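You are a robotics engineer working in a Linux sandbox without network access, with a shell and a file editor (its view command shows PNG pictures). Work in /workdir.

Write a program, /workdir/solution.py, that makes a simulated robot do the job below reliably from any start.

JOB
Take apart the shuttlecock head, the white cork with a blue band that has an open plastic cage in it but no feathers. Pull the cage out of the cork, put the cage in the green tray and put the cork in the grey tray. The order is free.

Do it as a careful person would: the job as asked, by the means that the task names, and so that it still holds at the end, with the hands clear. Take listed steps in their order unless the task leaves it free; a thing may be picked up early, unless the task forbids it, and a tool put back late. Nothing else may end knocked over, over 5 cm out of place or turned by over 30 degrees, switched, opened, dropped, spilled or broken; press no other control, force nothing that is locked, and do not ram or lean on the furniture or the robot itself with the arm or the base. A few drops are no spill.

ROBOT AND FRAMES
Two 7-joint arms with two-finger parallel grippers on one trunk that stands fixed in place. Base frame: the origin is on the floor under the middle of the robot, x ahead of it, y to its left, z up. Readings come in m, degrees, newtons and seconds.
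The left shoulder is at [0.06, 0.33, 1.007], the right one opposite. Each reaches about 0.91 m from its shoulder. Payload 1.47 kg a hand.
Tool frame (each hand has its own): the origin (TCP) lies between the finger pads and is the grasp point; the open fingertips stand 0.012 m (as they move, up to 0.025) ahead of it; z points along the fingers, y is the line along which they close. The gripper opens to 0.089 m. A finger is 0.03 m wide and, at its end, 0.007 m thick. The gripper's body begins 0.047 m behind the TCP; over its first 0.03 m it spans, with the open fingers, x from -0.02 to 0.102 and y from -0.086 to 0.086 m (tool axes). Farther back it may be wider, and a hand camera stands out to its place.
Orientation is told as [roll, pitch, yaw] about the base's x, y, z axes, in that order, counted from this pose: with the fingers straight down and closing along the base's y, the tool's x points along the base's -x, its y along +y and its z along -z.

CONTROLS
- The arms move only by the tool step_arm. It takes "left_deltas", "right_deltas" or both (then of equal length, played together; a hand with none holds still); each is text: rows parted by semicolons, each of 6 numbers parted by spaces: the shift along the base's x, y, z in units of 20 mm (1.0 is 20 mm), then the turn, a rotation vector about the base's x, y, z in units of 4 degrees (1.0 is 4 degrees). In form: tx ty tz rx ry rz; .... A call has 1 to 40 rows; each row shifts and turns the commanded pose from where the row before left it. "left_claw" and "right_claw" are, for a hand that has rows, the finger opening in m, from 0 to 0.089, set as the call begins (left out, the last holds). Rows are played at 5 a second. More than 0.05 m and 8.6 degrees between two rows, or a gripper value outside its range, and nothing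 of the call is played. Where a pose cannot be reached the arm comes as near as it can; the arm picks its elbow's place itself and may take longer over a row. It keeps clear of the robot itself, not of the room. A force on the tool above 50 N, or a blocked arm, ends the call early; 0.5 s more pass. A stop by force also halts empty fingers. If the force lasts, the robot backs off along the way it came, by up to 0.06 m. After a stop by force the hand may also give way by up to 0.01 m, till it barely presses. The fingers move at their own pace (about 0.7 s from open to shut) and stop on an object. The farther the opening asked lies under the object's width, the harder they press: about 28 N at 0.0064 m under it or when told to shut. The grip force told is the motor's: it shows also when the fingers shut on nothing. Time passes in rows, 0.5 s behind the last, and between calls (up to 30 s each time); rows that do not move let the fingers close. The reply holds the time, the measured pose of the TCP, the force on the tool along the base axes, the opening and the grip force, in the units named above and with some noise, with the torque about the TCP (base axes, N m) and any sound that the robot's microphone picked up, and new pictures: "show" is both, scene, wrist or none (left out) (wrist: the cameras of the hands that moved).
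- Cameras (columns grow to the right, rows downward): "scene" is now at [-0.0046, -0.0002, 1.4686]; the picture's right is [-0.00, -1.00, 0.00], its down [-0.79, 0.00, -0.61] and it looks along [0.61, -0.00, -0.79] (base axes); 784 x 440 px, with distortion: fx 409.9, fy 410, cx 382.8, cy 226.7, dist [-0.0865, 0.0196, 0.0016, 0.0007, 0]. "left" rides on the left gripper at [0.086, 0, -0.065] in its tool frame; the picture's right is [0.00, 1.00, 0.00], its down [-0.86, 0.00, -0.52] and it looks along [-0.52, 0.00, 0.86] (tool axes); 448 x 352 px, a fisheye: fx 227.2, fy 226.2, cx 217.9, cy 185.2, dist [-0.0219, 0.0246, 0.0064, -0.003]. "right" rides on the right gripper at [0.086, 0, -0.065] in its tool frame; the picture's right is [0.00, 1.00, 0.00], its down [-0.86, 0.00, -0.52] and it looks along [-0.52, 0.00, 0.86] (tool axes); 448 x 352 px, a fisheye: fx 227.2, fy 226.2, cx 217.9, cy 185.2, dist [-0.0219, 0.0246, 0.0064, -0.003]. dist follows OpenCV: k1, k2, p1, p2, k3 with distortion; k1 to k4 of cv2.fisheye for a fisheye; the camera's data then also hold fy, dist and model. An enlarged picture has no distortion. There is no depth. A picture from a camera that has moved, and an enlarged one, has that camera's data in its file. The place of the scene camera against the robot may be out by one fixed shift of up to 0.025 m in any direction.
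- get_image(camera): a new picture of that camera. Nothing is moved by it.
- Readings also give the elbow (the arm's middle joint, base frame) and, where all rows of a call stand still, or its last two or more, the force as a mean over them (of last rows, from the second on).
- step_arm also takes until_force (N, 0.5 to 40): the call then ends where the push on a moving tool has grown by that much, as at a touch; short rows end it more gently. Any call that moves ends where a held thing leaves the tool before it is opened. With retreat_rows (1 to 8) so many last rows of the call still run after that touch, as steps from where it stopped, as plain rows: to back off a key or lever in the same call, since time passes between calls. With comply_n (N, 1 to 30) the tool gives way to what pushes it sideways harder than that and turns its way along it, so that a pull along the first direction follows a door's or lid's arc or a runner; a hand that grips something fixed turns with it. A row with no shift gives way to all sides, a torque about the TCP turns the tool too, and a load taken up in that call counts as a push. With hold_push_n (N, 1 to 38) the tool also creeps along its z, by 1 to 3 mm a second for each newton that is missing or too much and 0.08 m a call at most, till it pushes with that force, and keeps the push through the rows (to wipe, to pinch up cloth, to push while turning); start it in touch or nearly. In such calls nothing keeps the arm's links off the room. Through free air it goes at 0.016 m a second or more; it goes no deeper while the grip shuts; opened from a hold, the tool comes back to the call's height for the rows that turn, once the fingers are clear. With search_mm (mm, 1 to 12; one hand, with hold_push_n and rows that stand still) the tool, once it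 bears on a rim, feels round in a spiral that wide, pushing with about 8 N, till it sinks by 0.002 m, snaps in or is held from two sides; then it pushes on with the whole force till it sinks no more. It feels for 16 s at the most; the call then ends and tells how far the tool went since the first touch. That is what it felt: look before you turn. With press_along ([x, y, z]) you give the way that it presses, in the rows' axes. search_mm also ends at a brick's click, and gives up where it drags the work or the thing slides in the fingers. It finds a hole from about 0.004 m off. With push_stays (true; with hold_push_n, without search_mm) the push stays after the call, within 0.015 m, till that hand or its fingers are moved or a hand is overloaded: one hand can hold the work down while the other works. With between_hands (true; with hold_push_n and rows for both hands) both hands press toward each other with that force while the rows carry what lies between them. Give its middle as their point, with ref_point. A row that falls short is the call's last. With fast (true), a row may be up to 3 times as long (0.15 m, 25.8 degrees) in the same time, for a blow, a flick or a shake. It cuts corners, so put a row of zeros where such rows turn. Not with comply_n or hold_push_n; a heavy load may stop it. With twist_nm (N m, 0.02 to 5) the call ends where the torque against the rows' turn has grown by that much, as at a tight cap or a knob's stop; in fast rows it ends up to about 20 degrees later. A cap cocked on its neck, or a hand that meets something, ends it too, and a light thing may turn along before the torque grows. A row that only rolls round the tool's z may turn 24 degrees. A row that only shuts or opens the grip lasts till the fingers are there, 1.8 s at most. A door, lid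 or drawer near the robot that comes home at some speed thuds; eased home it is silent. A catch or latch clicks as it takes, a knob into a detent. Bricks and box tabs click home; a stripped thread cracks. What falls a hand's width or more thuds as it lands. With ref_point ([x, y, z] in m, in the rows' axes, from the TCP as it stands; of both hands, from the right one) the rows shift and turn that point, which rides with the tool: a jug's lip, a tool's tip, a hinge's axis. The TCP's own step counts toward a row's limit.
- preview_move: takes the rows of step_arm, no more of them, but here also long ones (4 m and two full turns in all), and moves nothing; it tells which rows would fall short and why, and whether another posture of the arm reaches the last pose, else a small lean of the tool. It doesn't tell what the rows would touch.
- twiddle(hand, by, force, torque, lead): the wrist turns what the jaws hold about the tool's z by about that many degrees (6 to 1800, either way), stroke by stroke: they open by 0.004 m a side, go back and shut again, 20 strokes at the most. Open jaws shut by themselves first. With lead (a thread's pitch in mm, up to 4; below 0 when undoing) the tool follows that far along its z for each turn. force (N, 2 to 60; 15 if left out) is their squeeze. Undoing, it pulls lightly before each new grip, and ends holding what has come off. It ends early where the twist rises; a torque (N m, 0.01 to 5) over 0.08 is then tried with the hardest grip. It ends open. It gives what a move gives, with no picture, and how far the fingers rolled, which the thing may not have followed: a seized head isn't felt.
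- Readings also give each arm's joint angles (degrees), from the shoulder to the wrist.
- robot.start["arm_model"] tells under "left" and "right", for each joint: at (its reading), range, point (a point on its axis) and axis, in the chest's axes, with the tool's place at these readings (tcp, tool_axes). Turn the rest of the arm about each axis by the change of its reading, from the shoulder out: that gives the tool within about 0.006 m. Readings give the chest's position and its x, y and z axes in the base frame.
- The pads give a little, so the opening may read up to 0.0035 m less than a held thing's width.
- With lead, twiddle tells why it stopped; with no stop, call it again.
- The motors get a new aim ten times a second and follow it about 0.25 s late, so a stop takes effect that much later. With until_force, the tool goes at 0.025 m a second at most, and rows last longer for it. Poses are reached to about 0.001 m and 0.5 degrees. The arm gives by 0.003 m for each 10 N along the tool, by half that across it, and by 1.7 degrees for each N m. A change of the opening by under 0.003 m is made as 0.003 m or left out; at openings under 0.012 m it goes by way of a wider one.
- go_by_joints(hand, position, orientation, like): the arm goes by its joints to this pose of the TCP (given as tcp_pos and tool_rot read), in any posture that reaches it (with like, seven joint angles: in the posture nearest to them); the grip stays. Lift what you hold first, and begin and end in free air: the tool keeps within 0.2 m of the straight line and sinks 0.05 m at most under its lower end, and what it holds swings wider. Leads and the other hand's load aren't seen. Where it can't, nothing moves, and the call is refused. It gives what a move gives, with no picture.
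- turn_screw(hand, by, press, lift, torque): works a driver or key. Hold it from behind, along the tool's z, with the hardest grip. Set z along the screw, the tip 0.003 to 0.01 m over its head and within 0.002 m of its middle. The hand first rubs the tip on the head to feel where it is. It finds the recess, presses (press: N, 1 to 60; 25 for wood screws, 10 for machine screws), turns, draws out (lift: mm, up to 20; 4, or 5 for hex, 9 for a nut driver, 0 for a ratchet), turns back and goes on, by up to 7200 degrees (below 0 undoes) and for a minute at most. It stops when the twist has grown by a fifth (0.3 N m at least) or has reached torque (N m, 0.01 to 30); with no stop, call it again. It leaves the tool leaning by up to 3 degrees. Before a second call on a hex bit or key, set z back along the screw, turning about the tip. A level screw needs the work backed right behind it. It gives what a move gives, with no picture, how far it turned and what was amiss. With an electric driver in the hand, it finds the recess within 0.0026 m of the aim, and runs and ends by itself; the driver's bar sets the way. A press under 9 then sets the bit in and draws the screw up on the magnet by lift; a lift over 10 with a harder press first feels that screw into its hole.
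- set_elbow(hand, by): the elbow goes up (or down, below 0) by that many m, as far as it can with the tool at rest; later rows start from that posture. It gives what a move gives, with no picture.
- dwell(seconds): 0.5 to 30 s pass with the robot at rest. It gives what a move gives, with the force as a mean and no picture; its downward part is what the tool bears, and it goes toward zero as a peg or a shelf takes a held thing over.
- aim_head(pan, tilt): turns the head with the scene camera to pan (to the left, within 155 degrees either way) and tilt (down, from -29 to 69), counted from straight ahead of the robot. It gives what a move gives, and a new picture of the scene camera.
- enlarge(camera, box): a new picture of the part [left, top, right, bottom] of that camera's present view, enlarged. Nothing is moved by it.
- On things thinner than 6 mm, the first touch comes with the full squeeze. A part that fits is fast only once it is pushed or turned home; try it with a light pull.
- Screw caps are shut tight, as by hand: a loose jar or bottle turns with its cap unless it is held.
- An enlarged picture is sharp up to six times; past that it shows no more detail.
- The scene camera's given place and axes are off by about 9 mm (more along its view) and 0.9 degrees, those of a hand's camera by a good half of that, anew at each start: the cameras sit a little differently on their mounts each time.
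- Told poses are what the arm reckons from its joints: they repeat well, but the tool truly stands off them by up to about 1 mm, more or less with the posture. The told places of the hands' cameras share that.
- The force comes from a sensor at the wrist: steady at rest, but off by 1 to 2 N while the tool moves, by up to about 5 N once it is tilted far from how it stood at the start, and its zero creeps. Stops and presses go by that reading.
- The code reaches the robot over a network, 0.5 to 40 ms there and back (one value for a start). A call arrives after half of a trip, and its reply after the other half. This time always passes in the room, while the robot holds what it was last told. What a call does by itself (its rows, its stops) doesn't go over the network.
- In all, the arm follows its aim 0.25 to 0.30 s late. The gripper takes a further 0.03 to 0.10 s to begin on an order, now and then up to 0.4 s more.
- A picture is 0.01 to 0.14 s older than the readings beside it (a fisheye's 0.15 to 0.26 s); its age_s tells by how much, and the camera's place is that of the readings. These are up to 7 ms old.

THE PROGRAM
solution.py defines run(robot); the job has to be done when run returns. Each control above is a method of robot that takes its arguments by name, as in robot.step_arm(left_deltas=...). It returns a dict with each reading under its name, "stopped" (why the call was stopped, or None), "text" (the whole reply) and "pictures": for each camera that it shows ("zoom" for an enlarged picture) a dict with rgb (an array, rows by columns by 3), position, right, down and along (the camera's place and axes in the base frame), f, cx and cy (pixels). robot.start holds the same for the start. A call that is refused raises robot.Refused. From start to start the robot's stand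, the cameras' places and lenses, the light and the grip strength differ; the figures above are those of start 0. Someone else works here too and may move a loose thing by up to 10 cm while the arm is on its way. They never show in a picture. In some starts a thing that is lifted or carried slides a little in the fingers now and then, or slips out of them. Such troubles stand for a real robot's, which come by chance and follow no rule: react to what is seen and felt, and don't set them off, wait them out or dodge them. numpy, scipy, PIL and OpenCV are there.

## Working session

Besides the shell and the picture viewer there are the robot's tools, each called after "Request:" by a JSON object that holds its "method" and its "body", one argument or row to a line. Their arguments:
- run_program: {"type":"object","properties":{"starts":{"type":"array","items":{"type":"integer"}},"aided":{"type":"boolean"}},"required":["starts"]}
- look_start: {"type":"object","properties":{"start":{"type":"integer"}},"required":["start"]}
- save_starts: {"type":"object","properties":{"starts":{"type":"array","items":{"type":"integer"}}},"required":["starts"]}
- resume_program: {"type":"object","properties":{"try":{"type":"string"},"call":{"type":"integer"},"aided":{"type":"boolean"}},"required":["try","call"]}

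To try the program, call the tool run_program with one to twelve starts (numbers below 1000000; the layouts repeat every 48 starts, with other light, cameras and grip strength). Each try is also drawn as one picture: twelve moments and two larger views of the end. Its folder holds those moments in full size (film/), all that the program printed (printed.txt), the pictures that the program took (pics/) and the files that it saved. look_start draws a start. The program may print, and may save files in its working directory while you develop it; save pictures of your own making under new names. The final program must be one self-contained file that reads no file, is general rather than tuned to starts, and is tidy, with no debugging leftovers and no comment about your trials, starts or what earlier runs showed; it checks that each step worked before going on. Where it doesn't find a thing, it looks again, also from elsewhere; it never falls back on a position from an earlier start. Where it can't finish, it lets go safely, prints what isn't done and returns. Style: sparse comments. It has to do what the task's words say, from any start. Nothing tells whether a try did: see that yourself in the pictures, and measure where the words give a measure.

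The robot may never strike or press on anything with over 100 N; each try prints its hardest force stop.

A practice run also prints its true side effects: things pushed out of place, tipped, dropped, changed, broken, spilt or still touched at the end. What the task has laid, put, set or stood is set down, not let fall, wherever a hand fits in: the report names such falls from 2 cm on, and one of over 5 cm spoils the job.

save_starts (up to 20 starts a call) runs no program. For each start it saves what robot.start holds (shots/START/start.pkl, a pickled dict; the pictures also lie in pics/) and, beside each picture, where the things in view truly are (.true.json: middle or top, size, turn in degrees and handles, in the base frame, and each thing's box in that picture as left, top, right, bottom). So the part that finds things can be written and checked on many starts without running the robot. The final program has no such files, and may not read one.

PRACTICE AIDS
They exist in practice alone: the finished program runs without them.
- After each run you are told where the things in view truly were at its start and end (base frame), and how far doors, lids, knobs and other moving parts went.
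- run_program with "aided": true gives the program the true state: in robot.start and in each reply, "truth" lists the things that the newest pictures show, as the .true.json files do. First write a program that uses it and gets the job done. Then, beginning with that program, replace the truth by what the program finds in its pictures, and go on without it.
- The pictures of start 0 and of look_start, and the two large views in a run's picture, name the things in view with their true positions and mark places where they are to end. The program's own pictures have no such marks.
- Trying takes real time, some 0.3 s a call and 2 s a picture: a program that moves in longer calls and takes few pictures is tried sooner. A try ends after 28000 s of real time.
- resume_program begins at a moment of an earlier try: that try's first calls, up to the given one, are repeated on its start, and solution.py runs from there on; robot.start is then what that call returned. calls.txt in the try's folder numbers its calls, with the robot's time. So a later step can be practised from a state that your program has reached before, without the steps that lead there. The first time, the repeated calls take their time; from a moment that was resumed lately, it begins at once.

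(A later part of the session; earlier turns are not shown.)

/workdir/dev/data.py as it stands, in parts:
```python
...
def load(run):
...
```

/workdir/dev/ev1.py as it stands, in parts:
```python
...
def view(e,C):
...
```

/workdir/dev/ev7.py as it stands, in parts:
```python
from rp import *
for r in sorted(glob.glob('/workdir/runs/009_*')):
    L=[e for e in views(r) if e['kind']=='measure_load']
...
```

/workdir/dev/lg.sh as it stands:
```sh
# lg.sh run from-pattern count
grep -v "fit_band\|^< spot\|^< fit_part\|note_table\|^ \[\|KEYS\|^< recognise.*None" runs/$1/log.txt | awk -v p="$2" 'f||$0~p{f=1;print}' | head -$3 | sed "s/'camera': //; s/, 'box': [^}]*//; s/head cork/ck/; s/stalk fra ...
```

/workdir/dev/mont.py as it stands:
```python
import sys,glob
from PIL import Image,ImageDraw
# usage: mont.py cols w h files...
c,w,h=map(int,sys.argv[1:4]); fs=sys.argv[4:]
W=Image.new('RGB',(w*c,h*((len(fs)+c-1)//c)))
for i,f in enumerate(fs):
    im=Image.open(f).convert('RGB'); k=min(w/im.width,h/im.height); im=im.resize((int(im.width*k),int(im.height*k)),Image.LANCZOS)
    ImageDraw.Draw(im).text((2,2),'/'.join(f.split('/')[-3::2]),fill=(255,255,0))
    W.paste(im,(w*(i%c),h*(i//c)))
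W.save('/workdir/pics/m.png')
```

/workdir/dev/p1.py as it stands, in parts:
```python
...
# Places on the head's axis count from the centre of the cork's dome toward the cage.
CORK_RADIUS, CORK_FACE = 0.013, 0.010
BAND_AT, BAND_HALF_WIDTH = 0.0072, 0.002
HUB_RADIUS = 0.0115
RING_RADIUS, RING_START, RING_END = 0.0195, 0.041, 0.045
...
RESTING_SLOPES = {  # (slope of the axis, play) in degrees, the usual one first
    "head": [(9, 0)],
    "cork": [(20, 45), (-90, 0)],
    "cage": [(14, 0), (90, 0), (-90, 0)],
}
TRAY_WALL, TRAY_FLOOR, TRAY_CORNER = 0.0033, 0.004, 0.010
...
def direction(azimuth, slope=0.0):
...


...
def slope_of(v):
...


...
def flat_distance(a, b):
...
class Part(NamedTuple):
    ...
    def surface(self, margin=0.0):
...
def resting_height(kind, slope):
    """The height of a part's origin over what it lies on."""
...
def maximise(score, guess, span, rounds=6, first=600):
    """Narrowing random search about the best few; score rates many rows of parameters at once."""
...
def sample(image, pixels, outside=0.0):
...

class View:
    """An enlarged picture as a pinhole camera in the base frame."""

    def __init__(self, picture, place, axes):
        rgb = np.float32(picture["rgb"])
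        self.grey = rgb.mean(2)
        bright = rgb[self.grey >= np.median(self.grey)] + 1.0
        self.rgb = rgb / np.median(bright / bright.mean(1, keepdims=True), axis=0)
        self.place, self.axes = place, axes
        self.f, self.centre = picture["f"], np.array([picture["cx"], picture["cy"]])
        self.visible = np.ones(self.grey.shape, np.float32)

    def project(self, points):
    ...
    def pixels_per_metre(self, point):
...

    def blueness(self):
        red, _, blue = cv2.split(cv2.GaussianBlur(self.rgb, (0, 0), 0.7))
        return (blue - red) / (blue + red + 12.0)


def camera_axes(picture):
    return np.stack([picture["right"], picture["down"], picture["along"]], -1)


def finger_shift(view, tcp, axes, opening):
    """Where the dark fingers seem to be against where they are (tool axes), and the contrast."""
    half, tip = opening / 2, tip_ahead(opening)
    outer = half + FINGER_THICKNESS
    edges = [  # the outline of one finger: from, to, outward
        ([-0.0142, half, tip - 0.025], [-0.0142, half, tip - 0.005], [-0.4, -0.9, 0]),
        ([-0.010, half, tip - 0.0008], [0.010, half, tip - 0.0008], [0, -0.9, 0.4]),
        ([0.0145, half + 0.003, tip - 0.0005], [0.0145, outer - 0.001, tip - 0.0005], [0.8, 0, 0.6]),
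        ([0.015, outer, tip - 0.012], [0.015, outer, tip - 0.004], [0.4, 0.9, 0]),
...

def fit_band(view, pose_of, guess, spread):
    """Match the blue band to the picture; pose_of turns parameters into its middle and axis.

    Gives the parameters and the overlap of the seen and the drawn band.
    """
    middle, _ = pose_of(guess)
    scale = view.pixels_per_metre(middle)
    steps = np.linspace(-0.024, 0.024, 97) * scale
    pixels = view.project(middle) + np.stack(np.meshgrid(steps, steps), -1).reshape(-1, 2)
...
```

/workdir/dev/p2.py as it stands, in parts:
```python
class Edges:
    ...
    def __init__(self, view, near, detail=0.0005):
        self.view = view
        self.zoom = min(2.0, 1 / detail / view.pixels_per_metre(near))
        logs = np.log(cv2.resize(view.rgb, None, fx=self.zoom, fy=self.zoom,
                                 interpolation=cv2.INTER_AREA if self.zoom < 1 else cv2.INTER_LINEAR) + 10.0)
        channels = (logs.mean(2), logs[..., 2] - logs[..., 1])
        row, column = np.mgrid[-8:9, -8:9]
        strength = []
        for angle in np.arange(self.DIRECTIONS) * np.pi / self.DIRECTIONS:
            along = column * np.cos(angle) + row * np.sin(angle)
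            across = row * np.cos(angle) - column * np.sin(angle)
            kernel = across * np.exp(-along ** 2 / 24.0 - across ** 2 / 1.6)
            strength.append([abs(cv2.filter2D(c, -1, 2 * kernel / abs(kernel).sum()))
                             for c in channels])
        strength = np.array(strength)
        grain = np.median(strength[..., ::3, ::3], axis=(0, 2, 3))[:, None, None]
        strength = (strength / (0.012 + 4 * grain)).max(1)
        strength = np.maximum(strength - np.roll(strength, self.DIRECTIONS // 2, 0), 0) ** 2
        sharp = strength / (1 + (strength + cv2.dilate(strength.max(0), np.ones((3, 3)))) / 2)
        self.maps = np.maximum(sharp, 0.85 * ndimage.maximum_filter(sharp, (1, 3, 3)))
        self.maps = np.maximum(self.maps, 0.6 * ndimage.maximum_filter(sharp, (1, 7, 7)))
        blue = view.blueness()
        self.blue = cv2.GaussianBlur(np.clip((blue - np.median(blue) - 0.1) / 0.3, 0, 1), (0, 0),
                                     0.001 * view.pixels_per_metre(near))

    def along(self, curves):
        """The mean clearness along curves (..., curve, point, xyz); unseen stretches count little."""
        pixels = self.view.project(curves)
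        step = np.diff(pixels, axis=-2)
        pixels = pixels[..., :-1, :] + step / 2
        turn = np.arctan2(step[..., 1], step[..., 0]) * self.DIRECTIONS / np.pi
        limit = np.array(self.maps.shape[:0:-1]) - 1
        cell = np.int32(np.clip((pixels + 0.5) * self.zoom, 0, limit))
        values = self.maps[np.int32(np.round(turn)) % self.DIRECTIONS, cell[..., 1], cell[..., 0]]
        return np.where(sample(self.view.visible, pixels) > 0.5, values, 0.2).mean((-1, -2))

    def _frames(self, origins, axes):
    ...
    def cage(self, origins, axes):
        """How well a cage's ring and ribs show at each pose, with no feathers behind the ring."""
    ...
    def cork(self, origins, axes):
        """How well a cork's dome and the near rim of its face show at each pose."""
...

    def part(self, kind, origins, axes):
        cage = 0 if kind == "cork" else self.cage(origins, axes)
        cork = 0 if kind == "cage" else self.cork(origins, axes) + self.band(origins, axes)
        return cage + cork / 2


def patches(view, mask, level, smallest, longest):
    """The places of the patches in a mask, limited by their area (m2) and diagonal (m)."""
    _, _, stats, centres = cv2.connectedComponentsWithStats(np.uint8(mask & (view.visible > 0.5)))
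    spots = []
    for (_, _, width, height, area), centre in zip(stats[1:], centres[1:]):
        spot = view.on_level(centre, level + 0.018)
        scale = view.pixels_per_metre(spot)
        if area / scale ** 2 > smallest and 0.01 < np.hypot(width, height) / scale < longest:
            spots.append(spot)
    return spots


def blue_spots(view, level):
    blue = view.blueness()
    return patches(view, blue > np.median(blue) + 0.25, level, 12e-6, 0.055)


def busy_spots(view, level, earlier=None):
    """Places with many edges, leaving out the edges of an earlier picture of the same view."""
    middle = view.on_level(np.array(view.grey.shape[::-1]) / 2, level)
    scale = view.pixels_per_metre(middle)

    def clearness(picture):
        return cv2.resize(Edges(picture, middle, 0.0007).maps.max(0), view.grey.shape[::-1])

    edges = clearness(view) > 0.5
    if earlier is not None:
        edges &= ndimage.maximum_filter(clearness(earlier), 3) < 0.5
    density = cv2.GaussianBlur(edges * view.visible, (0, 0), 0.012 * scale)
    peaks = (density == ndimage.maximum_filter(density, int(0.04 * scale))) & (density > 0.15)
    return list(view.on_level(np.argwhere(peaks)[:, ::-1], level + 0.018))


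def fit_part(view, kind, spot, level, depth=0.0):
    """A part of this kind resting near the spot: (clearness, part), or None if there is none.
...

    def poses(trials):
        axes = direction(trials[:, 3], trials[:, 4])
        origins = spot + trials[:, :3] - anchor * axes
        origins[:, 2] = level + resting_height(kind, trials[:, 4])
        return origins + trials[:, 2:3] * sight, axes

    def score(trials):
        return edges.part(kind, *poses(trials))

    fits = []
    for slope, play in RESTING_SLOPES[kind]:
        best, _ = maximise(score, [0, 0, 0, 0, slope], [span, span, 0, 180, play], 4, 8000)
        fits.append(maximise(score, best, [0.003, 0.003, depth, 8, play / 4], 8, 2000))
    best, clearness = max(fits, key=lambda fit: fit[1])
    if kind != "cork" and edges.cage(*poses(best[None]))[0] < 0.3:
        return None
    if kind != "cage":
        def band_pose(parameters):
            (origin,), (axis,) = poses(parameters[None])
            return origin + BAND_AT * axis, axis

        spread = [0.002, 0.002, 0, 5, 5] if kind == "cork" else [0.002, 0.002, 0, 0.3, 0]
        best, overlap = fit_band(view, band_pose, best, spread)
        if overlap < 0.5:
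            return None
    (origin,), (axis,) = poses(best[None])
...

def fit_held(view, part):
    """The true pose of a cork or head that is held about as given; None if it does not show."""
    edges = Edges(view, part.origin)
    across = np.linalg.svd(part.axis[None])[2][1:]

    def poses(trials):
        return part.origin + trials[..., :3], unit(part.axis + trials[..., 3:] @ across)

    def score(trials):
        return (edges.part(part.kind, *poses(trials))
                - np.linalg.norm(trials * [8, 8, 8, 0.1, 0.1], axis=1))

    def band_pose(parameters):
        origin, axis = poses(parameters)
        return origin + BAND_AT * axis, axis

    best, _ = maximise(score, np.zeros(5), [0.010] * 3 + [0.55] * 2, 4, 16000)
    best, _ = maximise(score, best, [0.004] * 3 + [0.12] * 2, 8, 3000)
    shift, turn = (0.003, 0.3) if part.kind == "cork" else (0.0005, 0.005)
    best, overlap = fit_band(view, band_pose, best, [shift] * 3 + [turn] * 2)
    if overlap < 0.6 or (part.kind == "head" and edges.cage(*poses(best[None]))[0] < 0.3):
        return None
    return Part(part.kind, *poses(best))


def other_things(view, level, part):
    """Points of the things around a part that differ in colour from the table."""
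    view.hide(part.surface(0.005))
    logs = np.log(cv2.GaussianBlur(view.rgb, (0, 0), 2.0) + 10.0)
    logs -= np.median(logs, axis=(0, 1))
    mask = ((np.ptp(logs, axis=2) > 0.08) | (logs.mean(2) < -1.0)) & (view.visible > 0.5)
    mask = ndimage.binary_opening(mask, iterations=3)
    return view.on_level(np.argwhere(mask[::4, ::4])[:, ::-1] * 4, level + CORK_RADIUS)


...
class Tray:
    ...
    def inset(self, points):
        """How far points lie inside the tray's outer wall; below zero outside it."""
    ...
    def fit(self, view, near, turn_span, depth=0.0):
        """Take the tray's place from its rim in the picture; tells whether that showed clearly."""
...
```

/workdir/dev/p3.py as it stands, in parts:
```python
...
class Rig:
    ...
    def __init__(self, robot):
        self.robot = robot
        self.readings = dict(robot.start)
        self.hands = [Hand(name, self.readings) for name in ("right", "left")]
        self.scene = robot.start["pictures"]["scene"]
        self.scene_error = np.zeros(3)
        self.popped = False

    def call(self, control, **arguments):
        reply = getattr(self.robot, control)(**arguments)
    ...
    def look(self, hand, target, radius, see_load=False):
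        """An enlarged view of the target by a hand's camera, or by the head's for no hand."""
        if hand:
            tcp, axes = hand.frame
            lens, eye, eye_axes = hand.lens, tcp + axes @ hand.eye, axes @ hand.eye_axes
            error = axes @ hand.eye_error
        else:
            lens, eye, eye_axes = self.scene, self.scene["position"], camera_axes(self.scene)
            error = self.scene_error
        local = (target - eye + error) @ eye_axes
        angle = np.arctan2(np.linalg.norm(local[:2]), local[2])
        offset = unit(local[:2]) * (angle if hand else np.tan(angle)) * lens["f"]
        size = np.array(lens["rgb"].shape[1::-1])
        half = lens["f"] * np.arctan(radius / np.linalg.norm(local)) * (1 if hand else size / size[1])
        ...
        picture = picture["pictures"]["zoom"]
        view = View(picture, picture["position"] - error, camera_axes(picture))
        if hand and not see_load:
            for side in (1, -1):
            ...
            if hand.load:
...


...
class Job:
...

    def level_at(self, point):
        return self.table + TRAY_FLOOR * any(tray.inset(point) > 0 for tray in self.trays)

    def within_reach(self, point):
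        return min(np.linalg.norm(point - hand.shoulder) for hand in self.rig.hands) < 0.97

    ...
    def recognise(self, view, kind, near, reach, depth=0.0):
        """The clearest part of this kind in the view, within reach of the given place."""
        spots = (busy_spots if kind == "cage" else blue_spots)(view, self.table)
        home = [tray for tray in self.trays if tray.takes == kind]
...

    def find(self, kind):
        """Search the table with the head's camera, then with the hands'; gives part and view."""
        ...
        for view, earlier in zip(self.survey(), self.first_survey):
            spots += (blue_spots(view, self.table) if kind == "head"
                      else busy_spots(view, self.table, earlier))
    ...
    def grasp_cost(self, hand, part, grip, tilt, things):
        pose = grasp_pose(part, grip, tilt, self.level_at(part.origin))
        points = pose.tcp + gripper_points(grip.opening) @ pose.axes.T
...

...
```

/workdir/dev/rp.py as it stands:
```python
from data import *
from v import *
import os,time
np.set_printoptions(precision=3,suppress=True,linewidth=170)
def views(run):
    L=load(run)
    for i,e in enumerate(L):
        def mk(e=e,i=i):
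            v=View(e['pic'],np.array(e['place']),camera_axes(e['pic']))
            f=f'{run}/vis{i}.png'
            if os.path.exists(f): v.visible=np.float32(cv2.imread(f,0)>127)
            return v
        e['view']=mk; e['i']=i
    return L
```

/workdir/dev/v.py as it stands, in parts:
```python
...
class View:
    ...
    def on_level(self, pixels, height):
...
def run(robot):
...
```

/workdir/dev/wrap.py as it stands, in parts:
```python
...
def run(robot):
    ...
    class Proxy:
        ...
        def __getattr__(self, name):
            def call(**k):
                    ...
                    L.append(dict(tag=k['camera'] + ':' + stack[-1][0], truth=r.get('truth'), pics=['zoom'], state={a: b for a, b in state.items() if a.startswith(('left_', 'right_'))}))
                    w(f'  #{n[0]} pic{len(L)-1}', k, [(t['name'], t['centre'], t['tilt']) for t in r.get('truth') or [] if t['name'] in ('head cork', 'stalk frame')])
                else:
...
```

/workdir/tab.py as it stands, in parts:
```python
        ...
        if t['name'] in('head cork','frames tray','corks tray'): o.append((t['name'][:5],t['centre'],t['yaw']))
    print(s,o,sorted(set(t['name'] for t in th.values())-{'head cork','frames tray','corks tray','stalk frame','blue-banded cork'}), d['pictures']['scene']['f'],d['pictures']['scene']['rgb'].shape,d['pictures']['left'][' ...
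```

```bash
cd /workdir && sh dev/lg.sh 013_start101 "FAULT drop cork" 300 | grep "find \.\|best_grasp\|pic.*right\|recognise" | cut -c1-170; grep -A3 "pic.*'right'" runs/013_start101/log.txt | grep "fit_band" | tail -8 | sed 's/.*=>//'; python3 - <<'E'
import sys; sys.path.insert(0,'dev')
from data import *
fs=[e['file'] for e in load('runs/013_start101') if e['kind']=='pick'][3:]
for n in (102,105): fs+=[e['file'] for e in load(f'runs/013_start{n}') if e['kind']=='pick'][3:]
for n in (103,104): fs+=[e['file'] for e in load(f'runs/013_start{n}') if e['tag']=='right:inspect'][-1:]
import subprocess; subprocess.run(['python3','dev/mont.py','4','330','330']+fs)
E
```

```text
  #105 pic28 {'right'} [('ck' [0.664 -0.109 0.762] 28) ('cg' [0.624 0.119 0.774] 0) ('stalk frame' [0.625 0.175 0.774] 180)]
> find . cork
< recognise . . cork [ 0.6537 -0.105   0.7679] 0.0400 => (cork [ 0.6621 -0.1082  0.7629] [0.1242 0.4694 0.8742])
< find . cork => ((cork [ 0.6621 -0.1082  0.7629] [0.1242 0.4694 0.8742]) .)
< best_grasp . (cork [ 0.6621 -0.1082  0.7629] [0.1242 0.4694 0.8742]) arr(1653 3) . => (right (0 0.0020 0.0260 0.0480 0.0000) 15)
> pick . (cork [ 0.6621 -0.1082  0.7629] [0.1242 0.4694 0.8742]) right (0 0.0020 0.0260 0.0480 0.0000) 15
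  #115 pic32 {'right'} [('ck' [0.664 -0.109 0.762] 28) ('cg' [0.624 0.119 0.774] 0)]
  #119 pic33 {'right'} [('ck' [0.664 -0.109 0.762] 28) ('cg' [0.624 0.119 0.774] 0)]
> find . cork
< recognise . . cork [ 0.6537 -0.105   0.7679] 0.0400 => (cork [ 0.6621 -0.1082  0.7629] [0.1229 0.4702 0.874 ])
< find . cork => ((cork [ 0.6621 -0.1082  0.7629] [0.1229 0.4702 0.874 ]) .)
< best_grasp . (cork [ 0.6621 -0.1082  0.7629] [0.1229 0.4702 0.874 ]) arr(1639 3) . => (right (-20 0.0020 0.0260 0.0560 1.2346) 15)
> pick . (cork [ 0.6621 -0.1082  0.7629] [0.1229 0.4702 0.874 ]) right (-20 0.0020 0.0260 0.0560 1.2346) 15
  #127 pic37 {'right'} [('ck' [0.664 -0.109 0.762] 28) ('cg' [0.624 0.119 0.774] 0)]
  #131 pic38 {'right'} [('ck' [0.664 -0.109 0.762] 28) ('cg' [0.624 0.119 0.774] 0)]
> find . cork
< recognise . . cork [ 0.6537 -0.105   0.7679] 0.0400 => (cork [ 0.6622 -0.1082  0.7629] [0.1216 0.4718 0.8733])
< find . cork => ((cork [ 0.6622 -0.1082  0.7629] [0.1216 0.4718 0.8733]) .)
< best_grasp . (cork [ 0.6622 -0.1082  0.7629] [0.1216 0.4718 0.8733]) arr(1634 3) . => (right (20 0.0020 0.0260 0.0560 1.2346) 15)
> pick . (cork [ 0.6622 -0.1082  0.7629] [0.1216 0.4718 0.8733]) right (20 0.0020 0.0260 0.0560 1.2346) 15
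  #139 pic42 {'right'} [('ck' [0.664 -0.109 0.762] 28) ('cg' [0.624 0.119 0.774] 0)]
  #143 pic43 {'right'} [('ck' [0.664 -0.109 0.762] 28) ('cg' [0.624 0.119 0.774] 0)]
> find . cork
< recognise . . cork [ 0.6537 -0.105   0.7679] 0.0400 => (cork [ 0.6622 -0.1081  0.7629] [0.118  0.4669 0.8764])
< find . cork => ((cork [ 0.6622 -0.1081  0.7629] [0.118  0.4669 0.8764]) .)
< best_grasp . (cork [ 0.6622 -0.1081  0.7629] [0.118  0.4669 0.8764]) arr(1635 3) . => (right (-60 0.0010 0.0270 0.0500 2) 15)
> pick . (cork [ 0.6622 -0.1081  0.7629] [0.118  0.4669 0.8764]) right (-60 0.0010 0.0270 0.0500 2) 15
  #151 pic47 {'right'} [('ck' [0.664 -0.109 0.762] 28) ('cg' [0.624 0.119 0.774] 0)]
< recognise . . cork [ 0.6616 -0.1108  0.7579] 0.0400 0 => (cork [ 0.6642 -0.1083  0.7629] [0.1616 0.4552 0.8756])
  #159 pic48 {'right'} [('ck' [0.624 -0.254 0.81] 37) ('cg' [0.624 0.119 0.774] 0)]
  #160 pic49 {'right'} [('ck' [0.624 -0.254 0.81] 37) ('cg' [0.624 0.119 0.774] 0)]
  #169 pic50 {'right'} [('ck' [0.622 -0.277 0.766] 28) ('cg' [0.624 0.119 0.774] 0)]
 ([ 0.0004  0.0018 -0.001  82.4019  9.    ] 0.9439)
 ([-0.      0.0018  0.002  92.9594  9.    ] 0.9521)
 ([ 0.0006  0.0018  0.0016 72.7181  9.    ] 0.9328)
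 ([-0.0001 -0.0004 -0.0028 -0.0296 -0.0272] 0.8809)
 ([ 0.0005 -0.     -0.0004  0.0227  0.0032] 0.9085)
 ([-0.0055  0.0098  0.     70.4539 61.119 ] 0.6094)
 ([-0.0005 -0.0013 -0.0023  0.0421  0.0866] 0.6742)
```

View /workdir/pics/m.png

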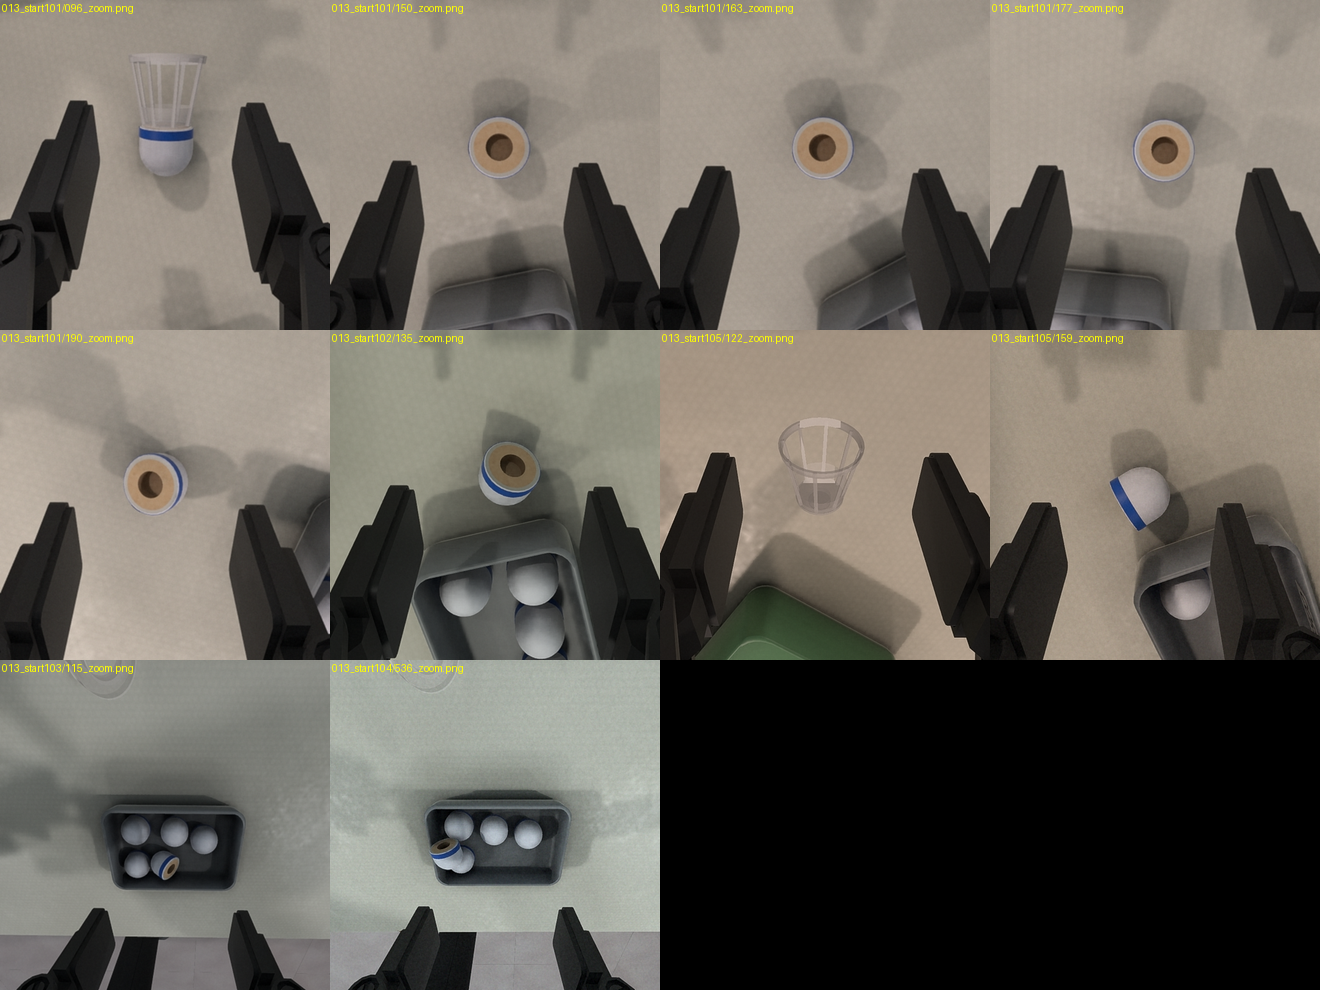

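```bash
cd /workdir/dev && cat > ed.py <<'E'
def sub(s, a, b):
    assert s.count(a) == 1, (s.count(a), a)
    return s.replace(a, b)
def between(s, a, b, new):
    i = s.index(a); j = s.index(b, i)
    return s[:i] + new + s[j:]
E
python3 - <<'E'
from ed import *
s=open('p1.py').read()
s=sub(s,'CORK_RADIUS, CORK_FACE = 0.013, 0.010\n','CORK_RADIUS, CORK_FACE = 0.013, 0.010\nFACE_RADIUS, HOLE_RADIUS = 0.0112, 0.0055\n')
s=sub(s,'"cork": [(20, 45), (-90, 0)]','"cork": [(15, 30), (65, 25), (-90, 0)]')
s=sub(s,'''    def blueness(self):
''','''    def blueness(self):
        """Above zero on the band, below zero on the cork's bare face."""
''')
s=s[:s.index('def fit_band')]+'''def fit_marks(view, kind, pose_of, guess, spread):
    """Match the blue band, and a lone cork's tan face, to the picture.

    pose_of turns parameters into origin and axis. Gives the parameters and how well the seen and
    the drawn marks overlap.
    """
    origin, axis = pose_of(guess)
    scale = view.pixels_per_metre(origin)
    steps = np.linspace(-0.024, 0.024, 97) * scale
    pixels = np.stack(np.meshgrid(steps, steps), -1) + view.project(origin + BAND_AT * axis)
    pixels = pixels[sample(view.visible, pixels) > 0.5]
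    if len(pixels) < 2000:
        return guess, 0.0
    rays, blue = view.rays(pixels), sample(view.blueness(), pixels)

    def marked(tint, least):
        full = np.percentile(tint[tint > least], 70) if (tint > least).sum() > 20 else 2 * least
        return np.clip(tint / full * 1.8 - 0.25, 0, 1) * (tint > least / 2)

    def drawn(parameters, blur):
        origin, axis = pose_of(parameters)
        eye = view.place - origin
        eye_along, ray_along = eye @ axis, rays @ axis
        eye_across, ray_across = eye - eye_along * axis, rays - np.outer(ray_along, axis)
        slant = np.linalg.norm(ray_across, axis=1) + 1e-6
        nearest = -(ray_across @ eye_across) / slant ** 2
        miss = np.linalg.norm(eye_across + nearest[:, None] * ray_across, axis=1)
        hit = nearest - np.sqrt(np.maximum(CORK_RADIUS ** 2 - miss ** 2, 0)) / slant
        band = np.minimum(CORK_RADIUS - miss,
                          (BAND_HALF_WIDTH - abs(eye_along + hit * ray_along - BAND_AT)) * slant)
        facing = np.maximum(-ray_along, 1e-3)
        off_axis = eye_across * facing[:, None] + (eye_along - CORK_FACE) * ray_across
        face = FACE_RADIUS * facing - np.linalg.norm(off_axis, axis=1)
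        return 0.5 + 0.5 * np.tanh(np.array([band, face])[:len(seen)] / blur)

    seen = np.array([marked(blue, 0.25), marked(-blue, 0.09)])[:2 if kind == "cork" else 1]
    guess, spread = np.asarray(guess, float), np.asarray(spread, float)
    change = np.zeros(len(guess))
    for blur in (0.0012, max(0.0002, 0.7 / scale)):
        change = least_squares(lambda c: np.append(drawn(guess + c * spread, blur) - seen, c),
                               change, max_nfev=25, xtol=1e-4, ftol=1e-4).x
    marks = drawn(guess + change * spread, blur)
    shared, either = np.minimum(marks, seen).sum(1), np.maximum(marks, seen).sum(1)
    sliver = 0.15 * shared[::-1] * (kind == "cork")
    return guess + change * spread, ((shared + sliver) / (either + sliver + 1)).min()
'''
open('p1.py','w').write(s)

s=open('p2.py').read()
s=between(s,'        blue = view.blueness()\n        self.blue','    def along','''        blue = view.blueness()
        blue -= np.median(blue)
        self.blue, self.tan = (
            cv2.GaussianBlur(np.clip(tint, 0, 1), (0, 0), 0.001 * view.pixels_per_metre(near))
            for tint in ((blue - 0.1) / 0.3, (-blue - 0.05) / 0.07))

''')
s=between(s,'    def part(self','def patches','''    def face(self, origins, axes):
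        """How well a cork's tan face and its hole show at each pose, and how squarely it is seen."""
        origins, axes, sight, side = self._frames(origins, axes)
        angle = np.linspace(0, 2 * np.pi, 13)[:, None]
        circle = np.cos(angle) * side + np.sin(angle) * np.cross(axes, side)
        middle = origins + CORK_FACE * axes
        tan = sample(self.tan, self.view.project(middle + 0.8 * FACE_RADIUS * circle))
        hole = self.along(middle + HOLE_RADIUS * circle)
        return np.sqrt(tan.mean((-1, -2)) * hole), np.maximum(-(axes * sight).sum((1, 2, 3)), 0)

    def part(self, kind, origins, axes):
        if kind == "cage":
            return self.cage(origins, axes)
        outline, band = self.cork(origins, axes), self.band(origins, axes)
        if kind == "head":
            return self.cage(origins, axes) + (outline + band) / 2
        face, squarely = self.face(origins, axes)
        return (outline + band + (face - band) * squarely ** 2) / 2

    def confirms(self, part):
        """Whether what tells the part from its look-alikes shows."""
        if part.kind != "cork":
            return self.cage(part.origin[None], part.axis[None])[0] > 0.3
        (face,), (squarely,) = self.face(part.origin[None], part.axis[None])
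        return face > 0.55 or squarely < 0.8


''')
s=between(s,'def blue_spots','def busy_spots','''def tinted_spots(view, level, kind):
    """Places with the colour of the band or, for a lone cork, of its face."""
    blue = view.blueness()
    blue -= np.median(blue)
    return patches(view, (blue > 0.25) | (blue < -0.1) & (kind == "cork"), level, 12e-6, 0.055)


''')
s=between(s,'''    def poses(trials):
        axes = direction(trials[:, 3]''','def fit_held','''    def poses(trials):
        axes = direction(trials[..., 3], trials[..., 4])
        origins = spot + trials[..., :3] - anchor * axes
        origins[..., 2] = level + resting_height(kind, trials[..., 4])
        return origins + trials[..., 2:3] * sight, axes

    def score(trials):
        return edges.part(kind, *poses(trials))

    fits = []
    for slope, play in RESTING_SLOPES[kind]:
        best, _ = maximise(score, [0, 0, 0, 0, slope], [span, span, 0, 180, play], 4, 8000)
        fits.append(maximise(score, best, [0.003, 0.003, depth, 8, play / 4], 8, 2000))
    best, clearness = max(fits, key=lambda fit: fit[1])
    if not edges.confirms(Part(kind, *poses(best))):
        return None
    if kind != "cage":
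        spread = [0.002, 0.002, 0, 5, 5] if kind == "cork" else [0.002, 0.002, 0, 0.3, 0]
        best, overlap = fit_marks(view, kind, poses, best, spread)
        if overlap < 0.5:
            return None
    return clearness, Part(kind, *poses(best))


''')
s=between(s,'''    def band_pose(parameters):
        origin, axis = poses(parameters)''','    best, _ = maximise(score, np.zeros(5)','')
s=between(s,'    shift, turn = (0.003','def other_things','''    turn = 0.3 if part.kind == "cork" else 0.005
    best, overlap = fit_marks(view, part.kind, poses, best, [0.0006] * 3 + [turn] * 2)
    seen = Part(part.kind, *poses(best))
    return seen if overlap > 0.6 and edges.confirms(seen) else None


''')
open('p2.py','w').write(s)

s=open('p3.py').read()
s=between(s,'    def level_at','    def within_reach','''    def level_at(self, point, kind=None):
        """What a part there rests on; in its own tray a cork is only sought on top of the others."""
        for tray in self.trays:
            if tray.inset(point) > 0:
                return self.table + (0.021 if kind == tray.takes == "cork" else TRAY_FLOOR)
        return self.table

''')
s=s.replace('self.level_at(part.origin)','self.level_at(part.origin, part.kind)')
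s=between(s,'        spots = (busy_spots if kind','    def find(self','''        def at_home(point):
            return any(tray.takes == kind and tray.inset(point) > 0 for tray in self.trays)

        spots = busy_spots(view, self.table) if kind == "cage" else tinted_spots(view, self.table, kind)
        spots = sorted((spot for spot in spots if flat_distance(spot, near) < reach),
                       key=lambda spot: flat_distance(spot, near))
        fits = filter(None, (fit_part(view, kind, spot, self.level_at(spot, kind), depth)
                             for spot in spots[:4]))
        fits = [(clearness, part) for clearness, part in fits
                if not at_home(part.surface().mean(0)) or kind == "cork" and part.axis[2] > -0.5]
        return max(fits, key=lambda fit: fit[0], default=(0, None))[1]

''')
s=sub(s,'blue_spots(view, self.table) if kind','tinted_spots(view, self.table, kind) if kind')
open('p3.py','w').write(s)
s=open('wrap.py').read().replace('fit_band','fit_marks'); open('wrap.py','w').write(s)
s=open('lg.sh').read().replace('fit_band','fit_band\\|fit_marks'); open('lg.sh','w').write(s)
E
sh build.sh wrap.py fault.py
cat > ev8.py <<'E'
# lone parts and heads: every tinted/busy spot in find/pick views, against truth
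from rp import *
import sys,v as V
from multiprocessing import Pool
def job(a):
    r,i=a; e=RUNL[r][i]; out=[]
    T=e['truth'] or []; ck=[t for t in T if t['name']=='head cork']
    vw=e['view'](); lv=e['table']
    for kind in KINDS:
        for sp in (busy_spots(vw,lv) if kind=='cage' else tinted_spots(vw,lv,kind))[:8]:
            t=min(T,key=lambda t:flat_distance(t['centre'],sp)+0.02*('tray' in t['name']),default=None)
            name=t['name'] if t and flat_distance(t['centre'],sp)<.03 else 'nothing'
            if name in('head cork','stalk frame') and ck and any(t2['name']=='stalk frame' and abs(np.linalg.norm(np.subtract(t2['centre'],ck[0]['centre']))-.0265)<.002 for t2 in T) and flat_distance(ck[0]['centre'],sp)<.05: name='head'
            if name=='stalk frame' and t['tilt']==180: name='old cage'
            ov=[0]; fm=V.fit_marks
            def g(*a): x=fm(*a); ov[0]=x[1]; return x
            V.fit_marks=g
            f=fit_part(vw,kind,sp,lv+(0.021 if name=='blue-banded cork' and kind=='cork' or name=='head cork' and t['centre'][2]>.775 else 0)); V.fit_marks=fm
            row=[0,ov[0],0,0,0]
            if f:
                c=f[1].origin+(0.025 if kind=='cage' else -.0015)*f[1].axis
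                tt=ck[0] if name=='head' else t
                row=[f[0],ov[0],flat_distance(c,tt['centre'])*1000 if tt else 0,slope_of(f[1].axis),slope_of(f[1].axis)-(90-tt['tilt']) if tt else 0]
            out.append((kind,'scene' if e['cam']=='scene' else 'wrist',name,row,f'{r[-3:]}:{i}'))
    return out
KINDS=sys.argv[1].split(',')
RUNL={r:views(r) for p in sys.argv[2:] for r in sorted(glob.glob('/workdir/runs/'+p))}
jobs=[(r,e['i']) for r,L in RUNL.items() for e in L[:60] if e['kind'] in('find','pick')]
with Pool(4) as P: res=sum(P.map(job,jobs),[])
G={}
for k,c,n,row,tag in res: G.setdefault((k,c,n),[]).append((row,tag))
np.set_printoptions(precision=2)
for k in sorted(G):
    A=np.array([x[0] for x in G[k]]); ok=A[:,0]>0
    print(k,f'{ok.sum()}/{len(A)}',*( ['min',A[ok].min(0),'max',A[ok].max(0)] if ok.any() else ['ov',A[:,1].max().round(2)]), [x[1] for x,o in zip(G[k],ok) if o!=(ok.mean()>.5)][:5])
E
nproc; time python3 ev8.py cork,head,cage '013_*'
```

```text
2
Still running in the background as job /tmp/bash_jobs.1000/4270101fd476 (pid 3454).
```

```bash
top -bn1 | head -14; cat /tmp/bash_jobs.1000/4270101fd476/std*
```

```text
top - 06:46:00 up  1:53,  0 users,  load average: 6.25, 6.12, 4.60
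Tasks: 89 total, 5 running, 84 sleep, 0 d-sleep, 0 stopped, 0 zombie
%Cpu(s): 93.3 us,  4.4 sy,  0.0 ni,  0.0 id,  0.0 wa,  0.0 hi,  0.0 si,  2.2 st 
MiB Mem :   3984.7 total,   2970.9 free,   1018.5 used,    218.4 buff/cache     
MiB Swap:      0.0 total,      0.0 free,      0.0 used.   2966.2 avail Mem 

  PID USER      PR  NI    VIRT    RES    SHR S  %CPU  %MEM     TIME+ COMMAND
 3470 agent     20   0  950908 413776  27984 R  49.0  10.1   9:22.11 python3.13
 3471 agent     20   0 1047588 510308  27700 R  49.0  12.5   9:24.83 python3.13
 3472 agent     20   0  960232 422780  27640 R  49.0  10.4   9:18.80 python3.13
 3469 agent     20   0  940660 403148  27592 R  44.1   9.9   9:20.09 python3.13
  445 root      20   0   20524  14868   5604 S   4.9   0.4   0:40.37 python3.13
    1 root      10 -10   65496  13412   9952 S   0.0   0.3   0:29.30 process_a+
    2 root      20   0       0      0      0 S   0.0   0.0   0:00.00 kthreadd
2
```

```bash
kill -- -$(cat /tmp/bash_jobs.1000/4270101fd476/pid); cd /workdir/dev && python3 - <<'E'
s=open('ev8.py').read()
s=s.replace("for sp in (busy_spots(vw,lv) if kind=='cage' else tinted_spots(vw,lv,kind))[:8]:","mid=vw.on_level(np.array(vw.grey.shape[::-1])/2,lv)\n        for sp in sorted(busy_spots(vw,lv) if kind=='cage' else tinted_spots(vw,lv,kind),key=lambda s:flat_distance(s,mid))[:1+(i%3==0)*2]:")
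s=s.replace("L[:60]","L[:50]").replace("Pool(4)","Pool(2)")
open('ev8.py','w').write(s)
E
export OMP_NUM_THREADS=1 OPENBLAS_NUM_THREADS=1; time timeout 560 python3 ev8.py cork '013_*'
```

```text
('cork', 'scene', 'corks tray') 2/31 min [   0.47    0.55   25.01  -76.47 -166.47] max [   0.52    0.6    25.13  -74.49 -164.49] ['102:13', '102:18']
('cork', 'scene', 'head') 32/32 min [  0.48   0.71   0.35  -4.33 -12.33] max [ 0.88  0.92 17.77 10.98  2.98] []
('cork', 'scene', 'head cork') 21/23 min [ 0.79  0.69  0.58 11.32 -0.98] max [ 0.86  0.93  3.28 61.65  0.64] ['103:24', '103:24']
('cork', 'scene', 'nothing') 6/37 min [  0.68   0.6   22.11  18.46 -21.64] max [  0.81   0.83 175.51  40.41  31.41] ['101:9', '101:45', '103:18', '104:24', '104:36']
('cork', 'wrist', 'bare cork') 0/4 ov 0 []
('cork', 'wrist', 'blue-banded cork') 3/4 min [ 0.82  0.65 20.84  8.7  98.7 ] max [ 0.89  0.74 21.58  9.33 99.33] ['104:34']
('cork', 'wrist', 'head') 12/16 min [ 0.82  0.51  0.1  -0.3  -9.3 ] max [0.87 0.93 2.13 8.39 0.39] ['101:19', '101:23', '104:19', '105:11']
('cork', 'wrist', 'head cork') 7/7 min [ 0.83  0.88  0.54 12.9  -3.68] max [ 0.94  0.95  2.13 70.91  8.91] []
real	2m20.746s
user	3m50.715s
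sys	0m17.859s
```

```bash
cd /workdir/dev; export OMP_NUM_THREADS=1 OPENBLAS_NUM_THREADS=1; timeout 200 python3 ev8.py head '013_*' '009_*'; timeout 370 python3 ev8.py cage '013_start105' '013_start103'; python3 ev7.py | head -7
```

```text
('head', 'scene', 'corks tray') 0/33 ov 0.16 []
('head', 'scene', 'head') 33/33 min [ 1.05  0.64  0.93  9.   -0.  ] max [1.49 0.92 3.62 9.   1.  ] []
('head', 'scene', 'head cork') 0/17 ov 0 []
('head', 'scene', 'nothing') 32/98 min [1.1  0.81 0.   9.   0.  ] max [1.48 0.93 0.   9.   0.  ] ['104:9', '104:10', '104:12', '105:9', '105:10']
('head', 'wrist', 'blue-banded cork') 0/5 ov 0 []
('head', 'wrist', 'head') 16/16 min [1.31 0.9  0.2  9.   0.  ] max [1.53 0.95 2.05 9.   1.  ] []
('head', 'wrist', 'head cork') 0/3 ov 0 []
('head', 'wrist', 'nothing') 20/23 min [1.34 0.89 0.   9.   0.  ] max [1.47 0.95 0.   9.   0.  ] ['104:29', '104:41', '104:43']
('cage', 'scene', 'corks tray') 8/8 min [   0.32    0.     17.82  -90.   -180.  ] max [  0.39   0.    33.51  14.   -76.  ] []
('cage', 'scene', 'head') 6/6 min [ 0.36  0.    5.77 14.    5.  ] max [ 0.57  0.   26.71 14.    6.  ] []
('cage', 'scene', 'head cork') 2/2 min [   0.36    0.      2.99  -90.   -124.  ] max [ 0.37  0.    3.55 14.    2.  ] []
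('cage', 'scene', 'nothing') 21/27 min [   0.3     0.     41.82  -90.   -180.  ] max [  0.58   0.   165.13  14.     6.  ] ['105:9', '105:17', '103:9', '103:9', '103:18']
('cage', 'scene', 'stalk frame') 2/2 min [ 0.51  0.    2.14 14.    0.  ] max [ 0.6   0.    2.69 14.    0.  ] []
('cage', 'wrist', 'blue-banded cork') 1/1 min [  0.35   0.    24.39  14.   104.  ] max [  0.35   0.    24.39  14.   104.  ] []
('cage', 'wrist', 'head') 6/6 min [ 0.48  0.   21.89 14.    5.  ] max [ 0.61  0.   27.41 14.    6.  ] []
('cage', 'wrist', 'nothing') 2/7 min [ 0.59  0.    0.   14.    0.  ] max [ 0.59  0.    0.   14.    0.  ] ['105:27', '103:27']
104   0.4  0.1 -0.9   0  10 |   0.4 -0.7 -1.8   2  10 |   0.3  0.7 -3.2   0   9 |   0.5  0.3 -8.4   0  10 0.4
105   0.3 -0.4 -2.1  -0  10 |   0.3 -0.9 -2.8  -0  10 |  -0.8 -0.1 -2.6  -0  12 |  -0.7 -0.3 -8.4  -0  13 0.4
106   0.4 -0.8 -0.3   2   9 |   0.4 -1.0 -1.2   2   9 |   0.0 -0.4 -0.6   1   9 |   0.0 -0.7 -6.5   0   9 0.3
107  -0.2 -0.1 -2.1  -0   8 |  -0.2 -0.6 -1.3  -0   8 |  -0.1 -0.7 -0.4   1   8 |   0.3 -1.1 -8.0   1   9 0.3
108  -0.4  0.2  0.3  -0   9 |  -0.1 -0.4 -0.7   0  10 |   0.4  0.0 -0.7  -0  15 |   1.2 -0.7 -9.2  -0  17 0.4
109  -1.0 -0.1 -2.0   1   9 |  -0.7  0.0 -4.5  -1  10 |  -1.2  0.5 -1.3  -0   8 |  -1.0  0.1 -7.8  -0   8 0.3
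110   0.7 -0.0 -0.3   1   9 |   0.9 -0.5 -1.2  -0   9 | None | None 0.4
```

```bash
cd /workdir/dev; python3 - <<'E'
from rp import *
ims=[]
for n in (110,107,113,115):
    e=[e for e in views(f'/workdir/runs/009_start{n}') if e['kind']=='measure_load'][1]
    vw=e['view'](); b=vw.blueness()
    a=np.uint8(np.clip(vw.rgb,0,255)); c=np.uint8(np.clip(np.stack([-b/0.18,0*b,b/0.5],-1),0,1)*255)
    ims.append(np.vstack([cv2.resize(a,(300,300)),cv2.resize(c,(300,300))]))
Image.fromarray(np.hstack(ims)).save('/workdir/pics/m.png')
E
```

```text
(no output)
```

View /workdir/pics/m.png

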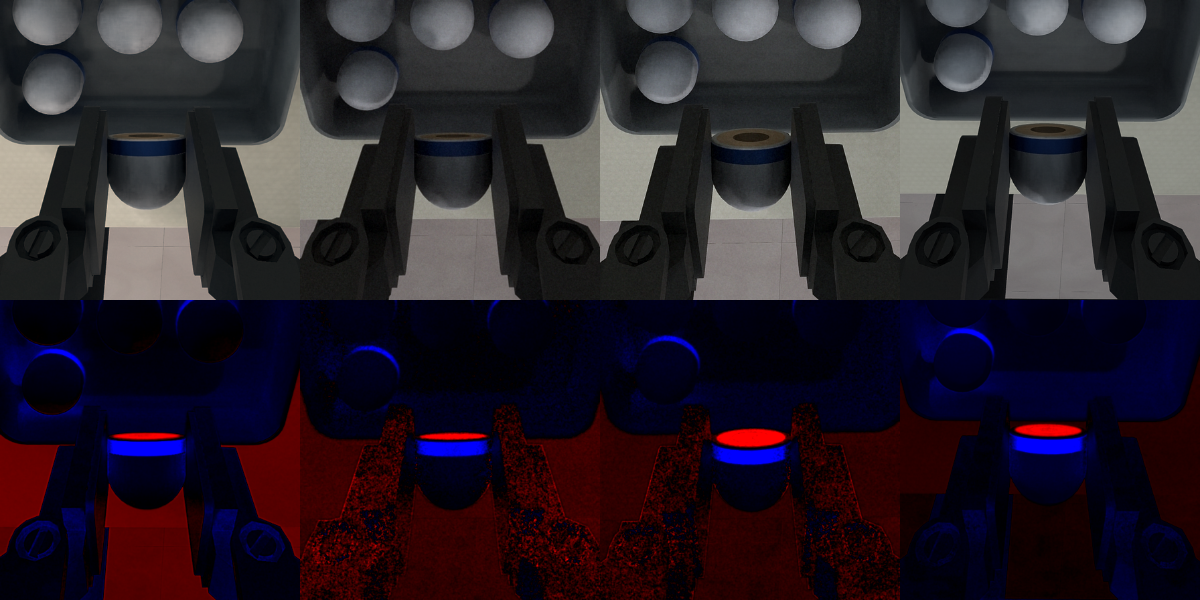

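```bash
cd /workdir/dev && python3 - <<'E'
from ed import *
s=open('p1.py').read()
s=between(s,'    def __init__(self, picture, place, axes):','        self.place, self.axes = place','''    def __init__(self, picture, place, white):
        self.rgb = np.float32(picture["rgb"] / white)
        self.grey = self.rgb.mean(2)
''')
s=sub(s,'self.place, self.axes = place, axes','self.place, self.axes = place, camera_axes(picture)')
s=sub(s,'''def camera_axes(picture):
    return np.stack([picture["right"], picture["down"], picture["along"]], -1)


''','')
s=sub(s,'class View:','''def camera_axes(picture):
    return np.stack([picture["right"], picture["down"], picture["along"]], -1)


def colour_cast(picture):
    """The colour of the brighter half of a picture, which is the table's."""
    grey = picture["rgb"].mean(2)
    bright = picture["rgb"][grey >= np.median(grey)] + 1.0
    return np.median(bright / bright.mean(1, keepdims=True), axis=0)


class View:''')
s=sub(s,'marked(-blue, 0.09)','marked(-blue, 0.1)')
open('p1.py','w').write(s)
s=open('p2.py').read()
s=sub(s,'''            return self.cage(part.origin[None], part.axis[None])[0] > 0.3
''','''            needed = 0.3 if part.kind == "head" else 0.42
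            return self.cage(part.origin[None], part.axis[None])[0] > needed
''')
open('p2.py','w').write(s)
s=open('p3.py').read()
s=sub(s,'''        self.popped = False

''','''        self.whites = {}
        self.popped = False

''')
s=sub(s,'''        view = View(picture, picture["position"] - error, camera_axes(picture))
''','''        if hand not in self.whites:
            self.whites[hand] = colour_cast(picture)
        view = View(picture, picture["position"] - error, self.whites[hand])
''')
open('p3.py','w').write(s)
s=open('rp.py').read()
s=sub(s,"camera_axes(e['pic']))","colour_cast([x for x in L if x['cam']==e['cam']][0]['pic']))")
open('rp.py','w').write(s)
E
cat > fault2.py <<'E'


# ---------------- fault injection: stale beliefs, as if a thing had been moved ----------------
_G = dict(rng=None, done=set())
def _off(lo=0.03):
    r = _G['rng']; return direction(r.uniform(0, 360)) * r.uniform(lo, 0.10)
_find, _inspect, _prep = Job.find, Job.inspect, Job.prepare
def find(self, kind):
    part, view = _find(self, kind)
    if kind not in _G['done']:
        _G['done'].add(kind); o = _off(0.015); o[0] = -abs(o[0])
        print('MOVED', kind, o.round(2)); part = part._replace(origin=part.origin + o); view.place = view.place + o
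    return part, view
def inspect(self, tray, height, depth=0.0):
    key = (tray.colour, height, depth)
    if key not in _G['done'] and (height < 0.1 or _G['rng'].random() < 0.5):
        o = _off(0.015); print('MOVED', tray.colour, height, o.round(2)); tray.middle = tray.middle + o
    _G['done'].add(key)
    return _inspect(self, tray, height, depth)
def prepare(self):
    if _G['rng'] is None: _G['rng'] = np.random.default_rng(int(self.rig.scene['rgb'].sum()))
    _prep(self)
Job.find, Job.inspect, Job.prepare = find, inspect, prepare
E
sh build.sh wrap.py fault2.py; export OMP_NUM_THREADS=1; python3 ev7.py | grep -c None;  timeout 400 python3 ev8.py cork '013_*'
```

```text
1
('cork', 'scene', 'corks tray') 2/31 min [   0.47    0.55   25.01  -76.47 -166.47] max [   0.52    0.6    25.13  -74.51 -164.51] ['102:13', '102:18']
('cork', 'scene', 'head') 32/32 min [  0.48   0.7    0.35  -4.33 -12.33] max [ 0.88  0.92 17.77 10.92  2.92] []
('cork', 'scene', 'head cork') 21/23 min [ 0.79  0.68  0.62 11.18 -1.04] max [ 0.86  0.93  3.29 61.65  0.53] ['103:24', '103:24']
('cork', 'scene', 'nothing') 6/37 min [  0.68   0.6   22.11  18.46 -21.64] max [  0.81   0.83 175.5   40.41  31.41] ['101:9', '101:45', '103:18', '104:24', '104:36']
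('cork', 'wrist', 'bare cork') 0/4 ov 0 []
('cork', 'wrist', 'blue-banded cork') 3/4 min [ 0.82  0.65 20.84  8.7  98.7 ] max [ 0.89  0.74 21.58  9.32 99.32] ['104:34']
('cork', 'wrist', 'head') 13/16 min [ 0.81  0.51  0.1  -0.3  -9.3 ] max [0.87 0.93 2.13 8.39 0.39] ['101:19', '101:23', '104:19']
('cork', 'wrist', 'head cork') 7/7 min [ 0.83  0.88  0.6  12.89 -3.88] max [ 0.94  0.95  1.98 69.38  7.38] []
```

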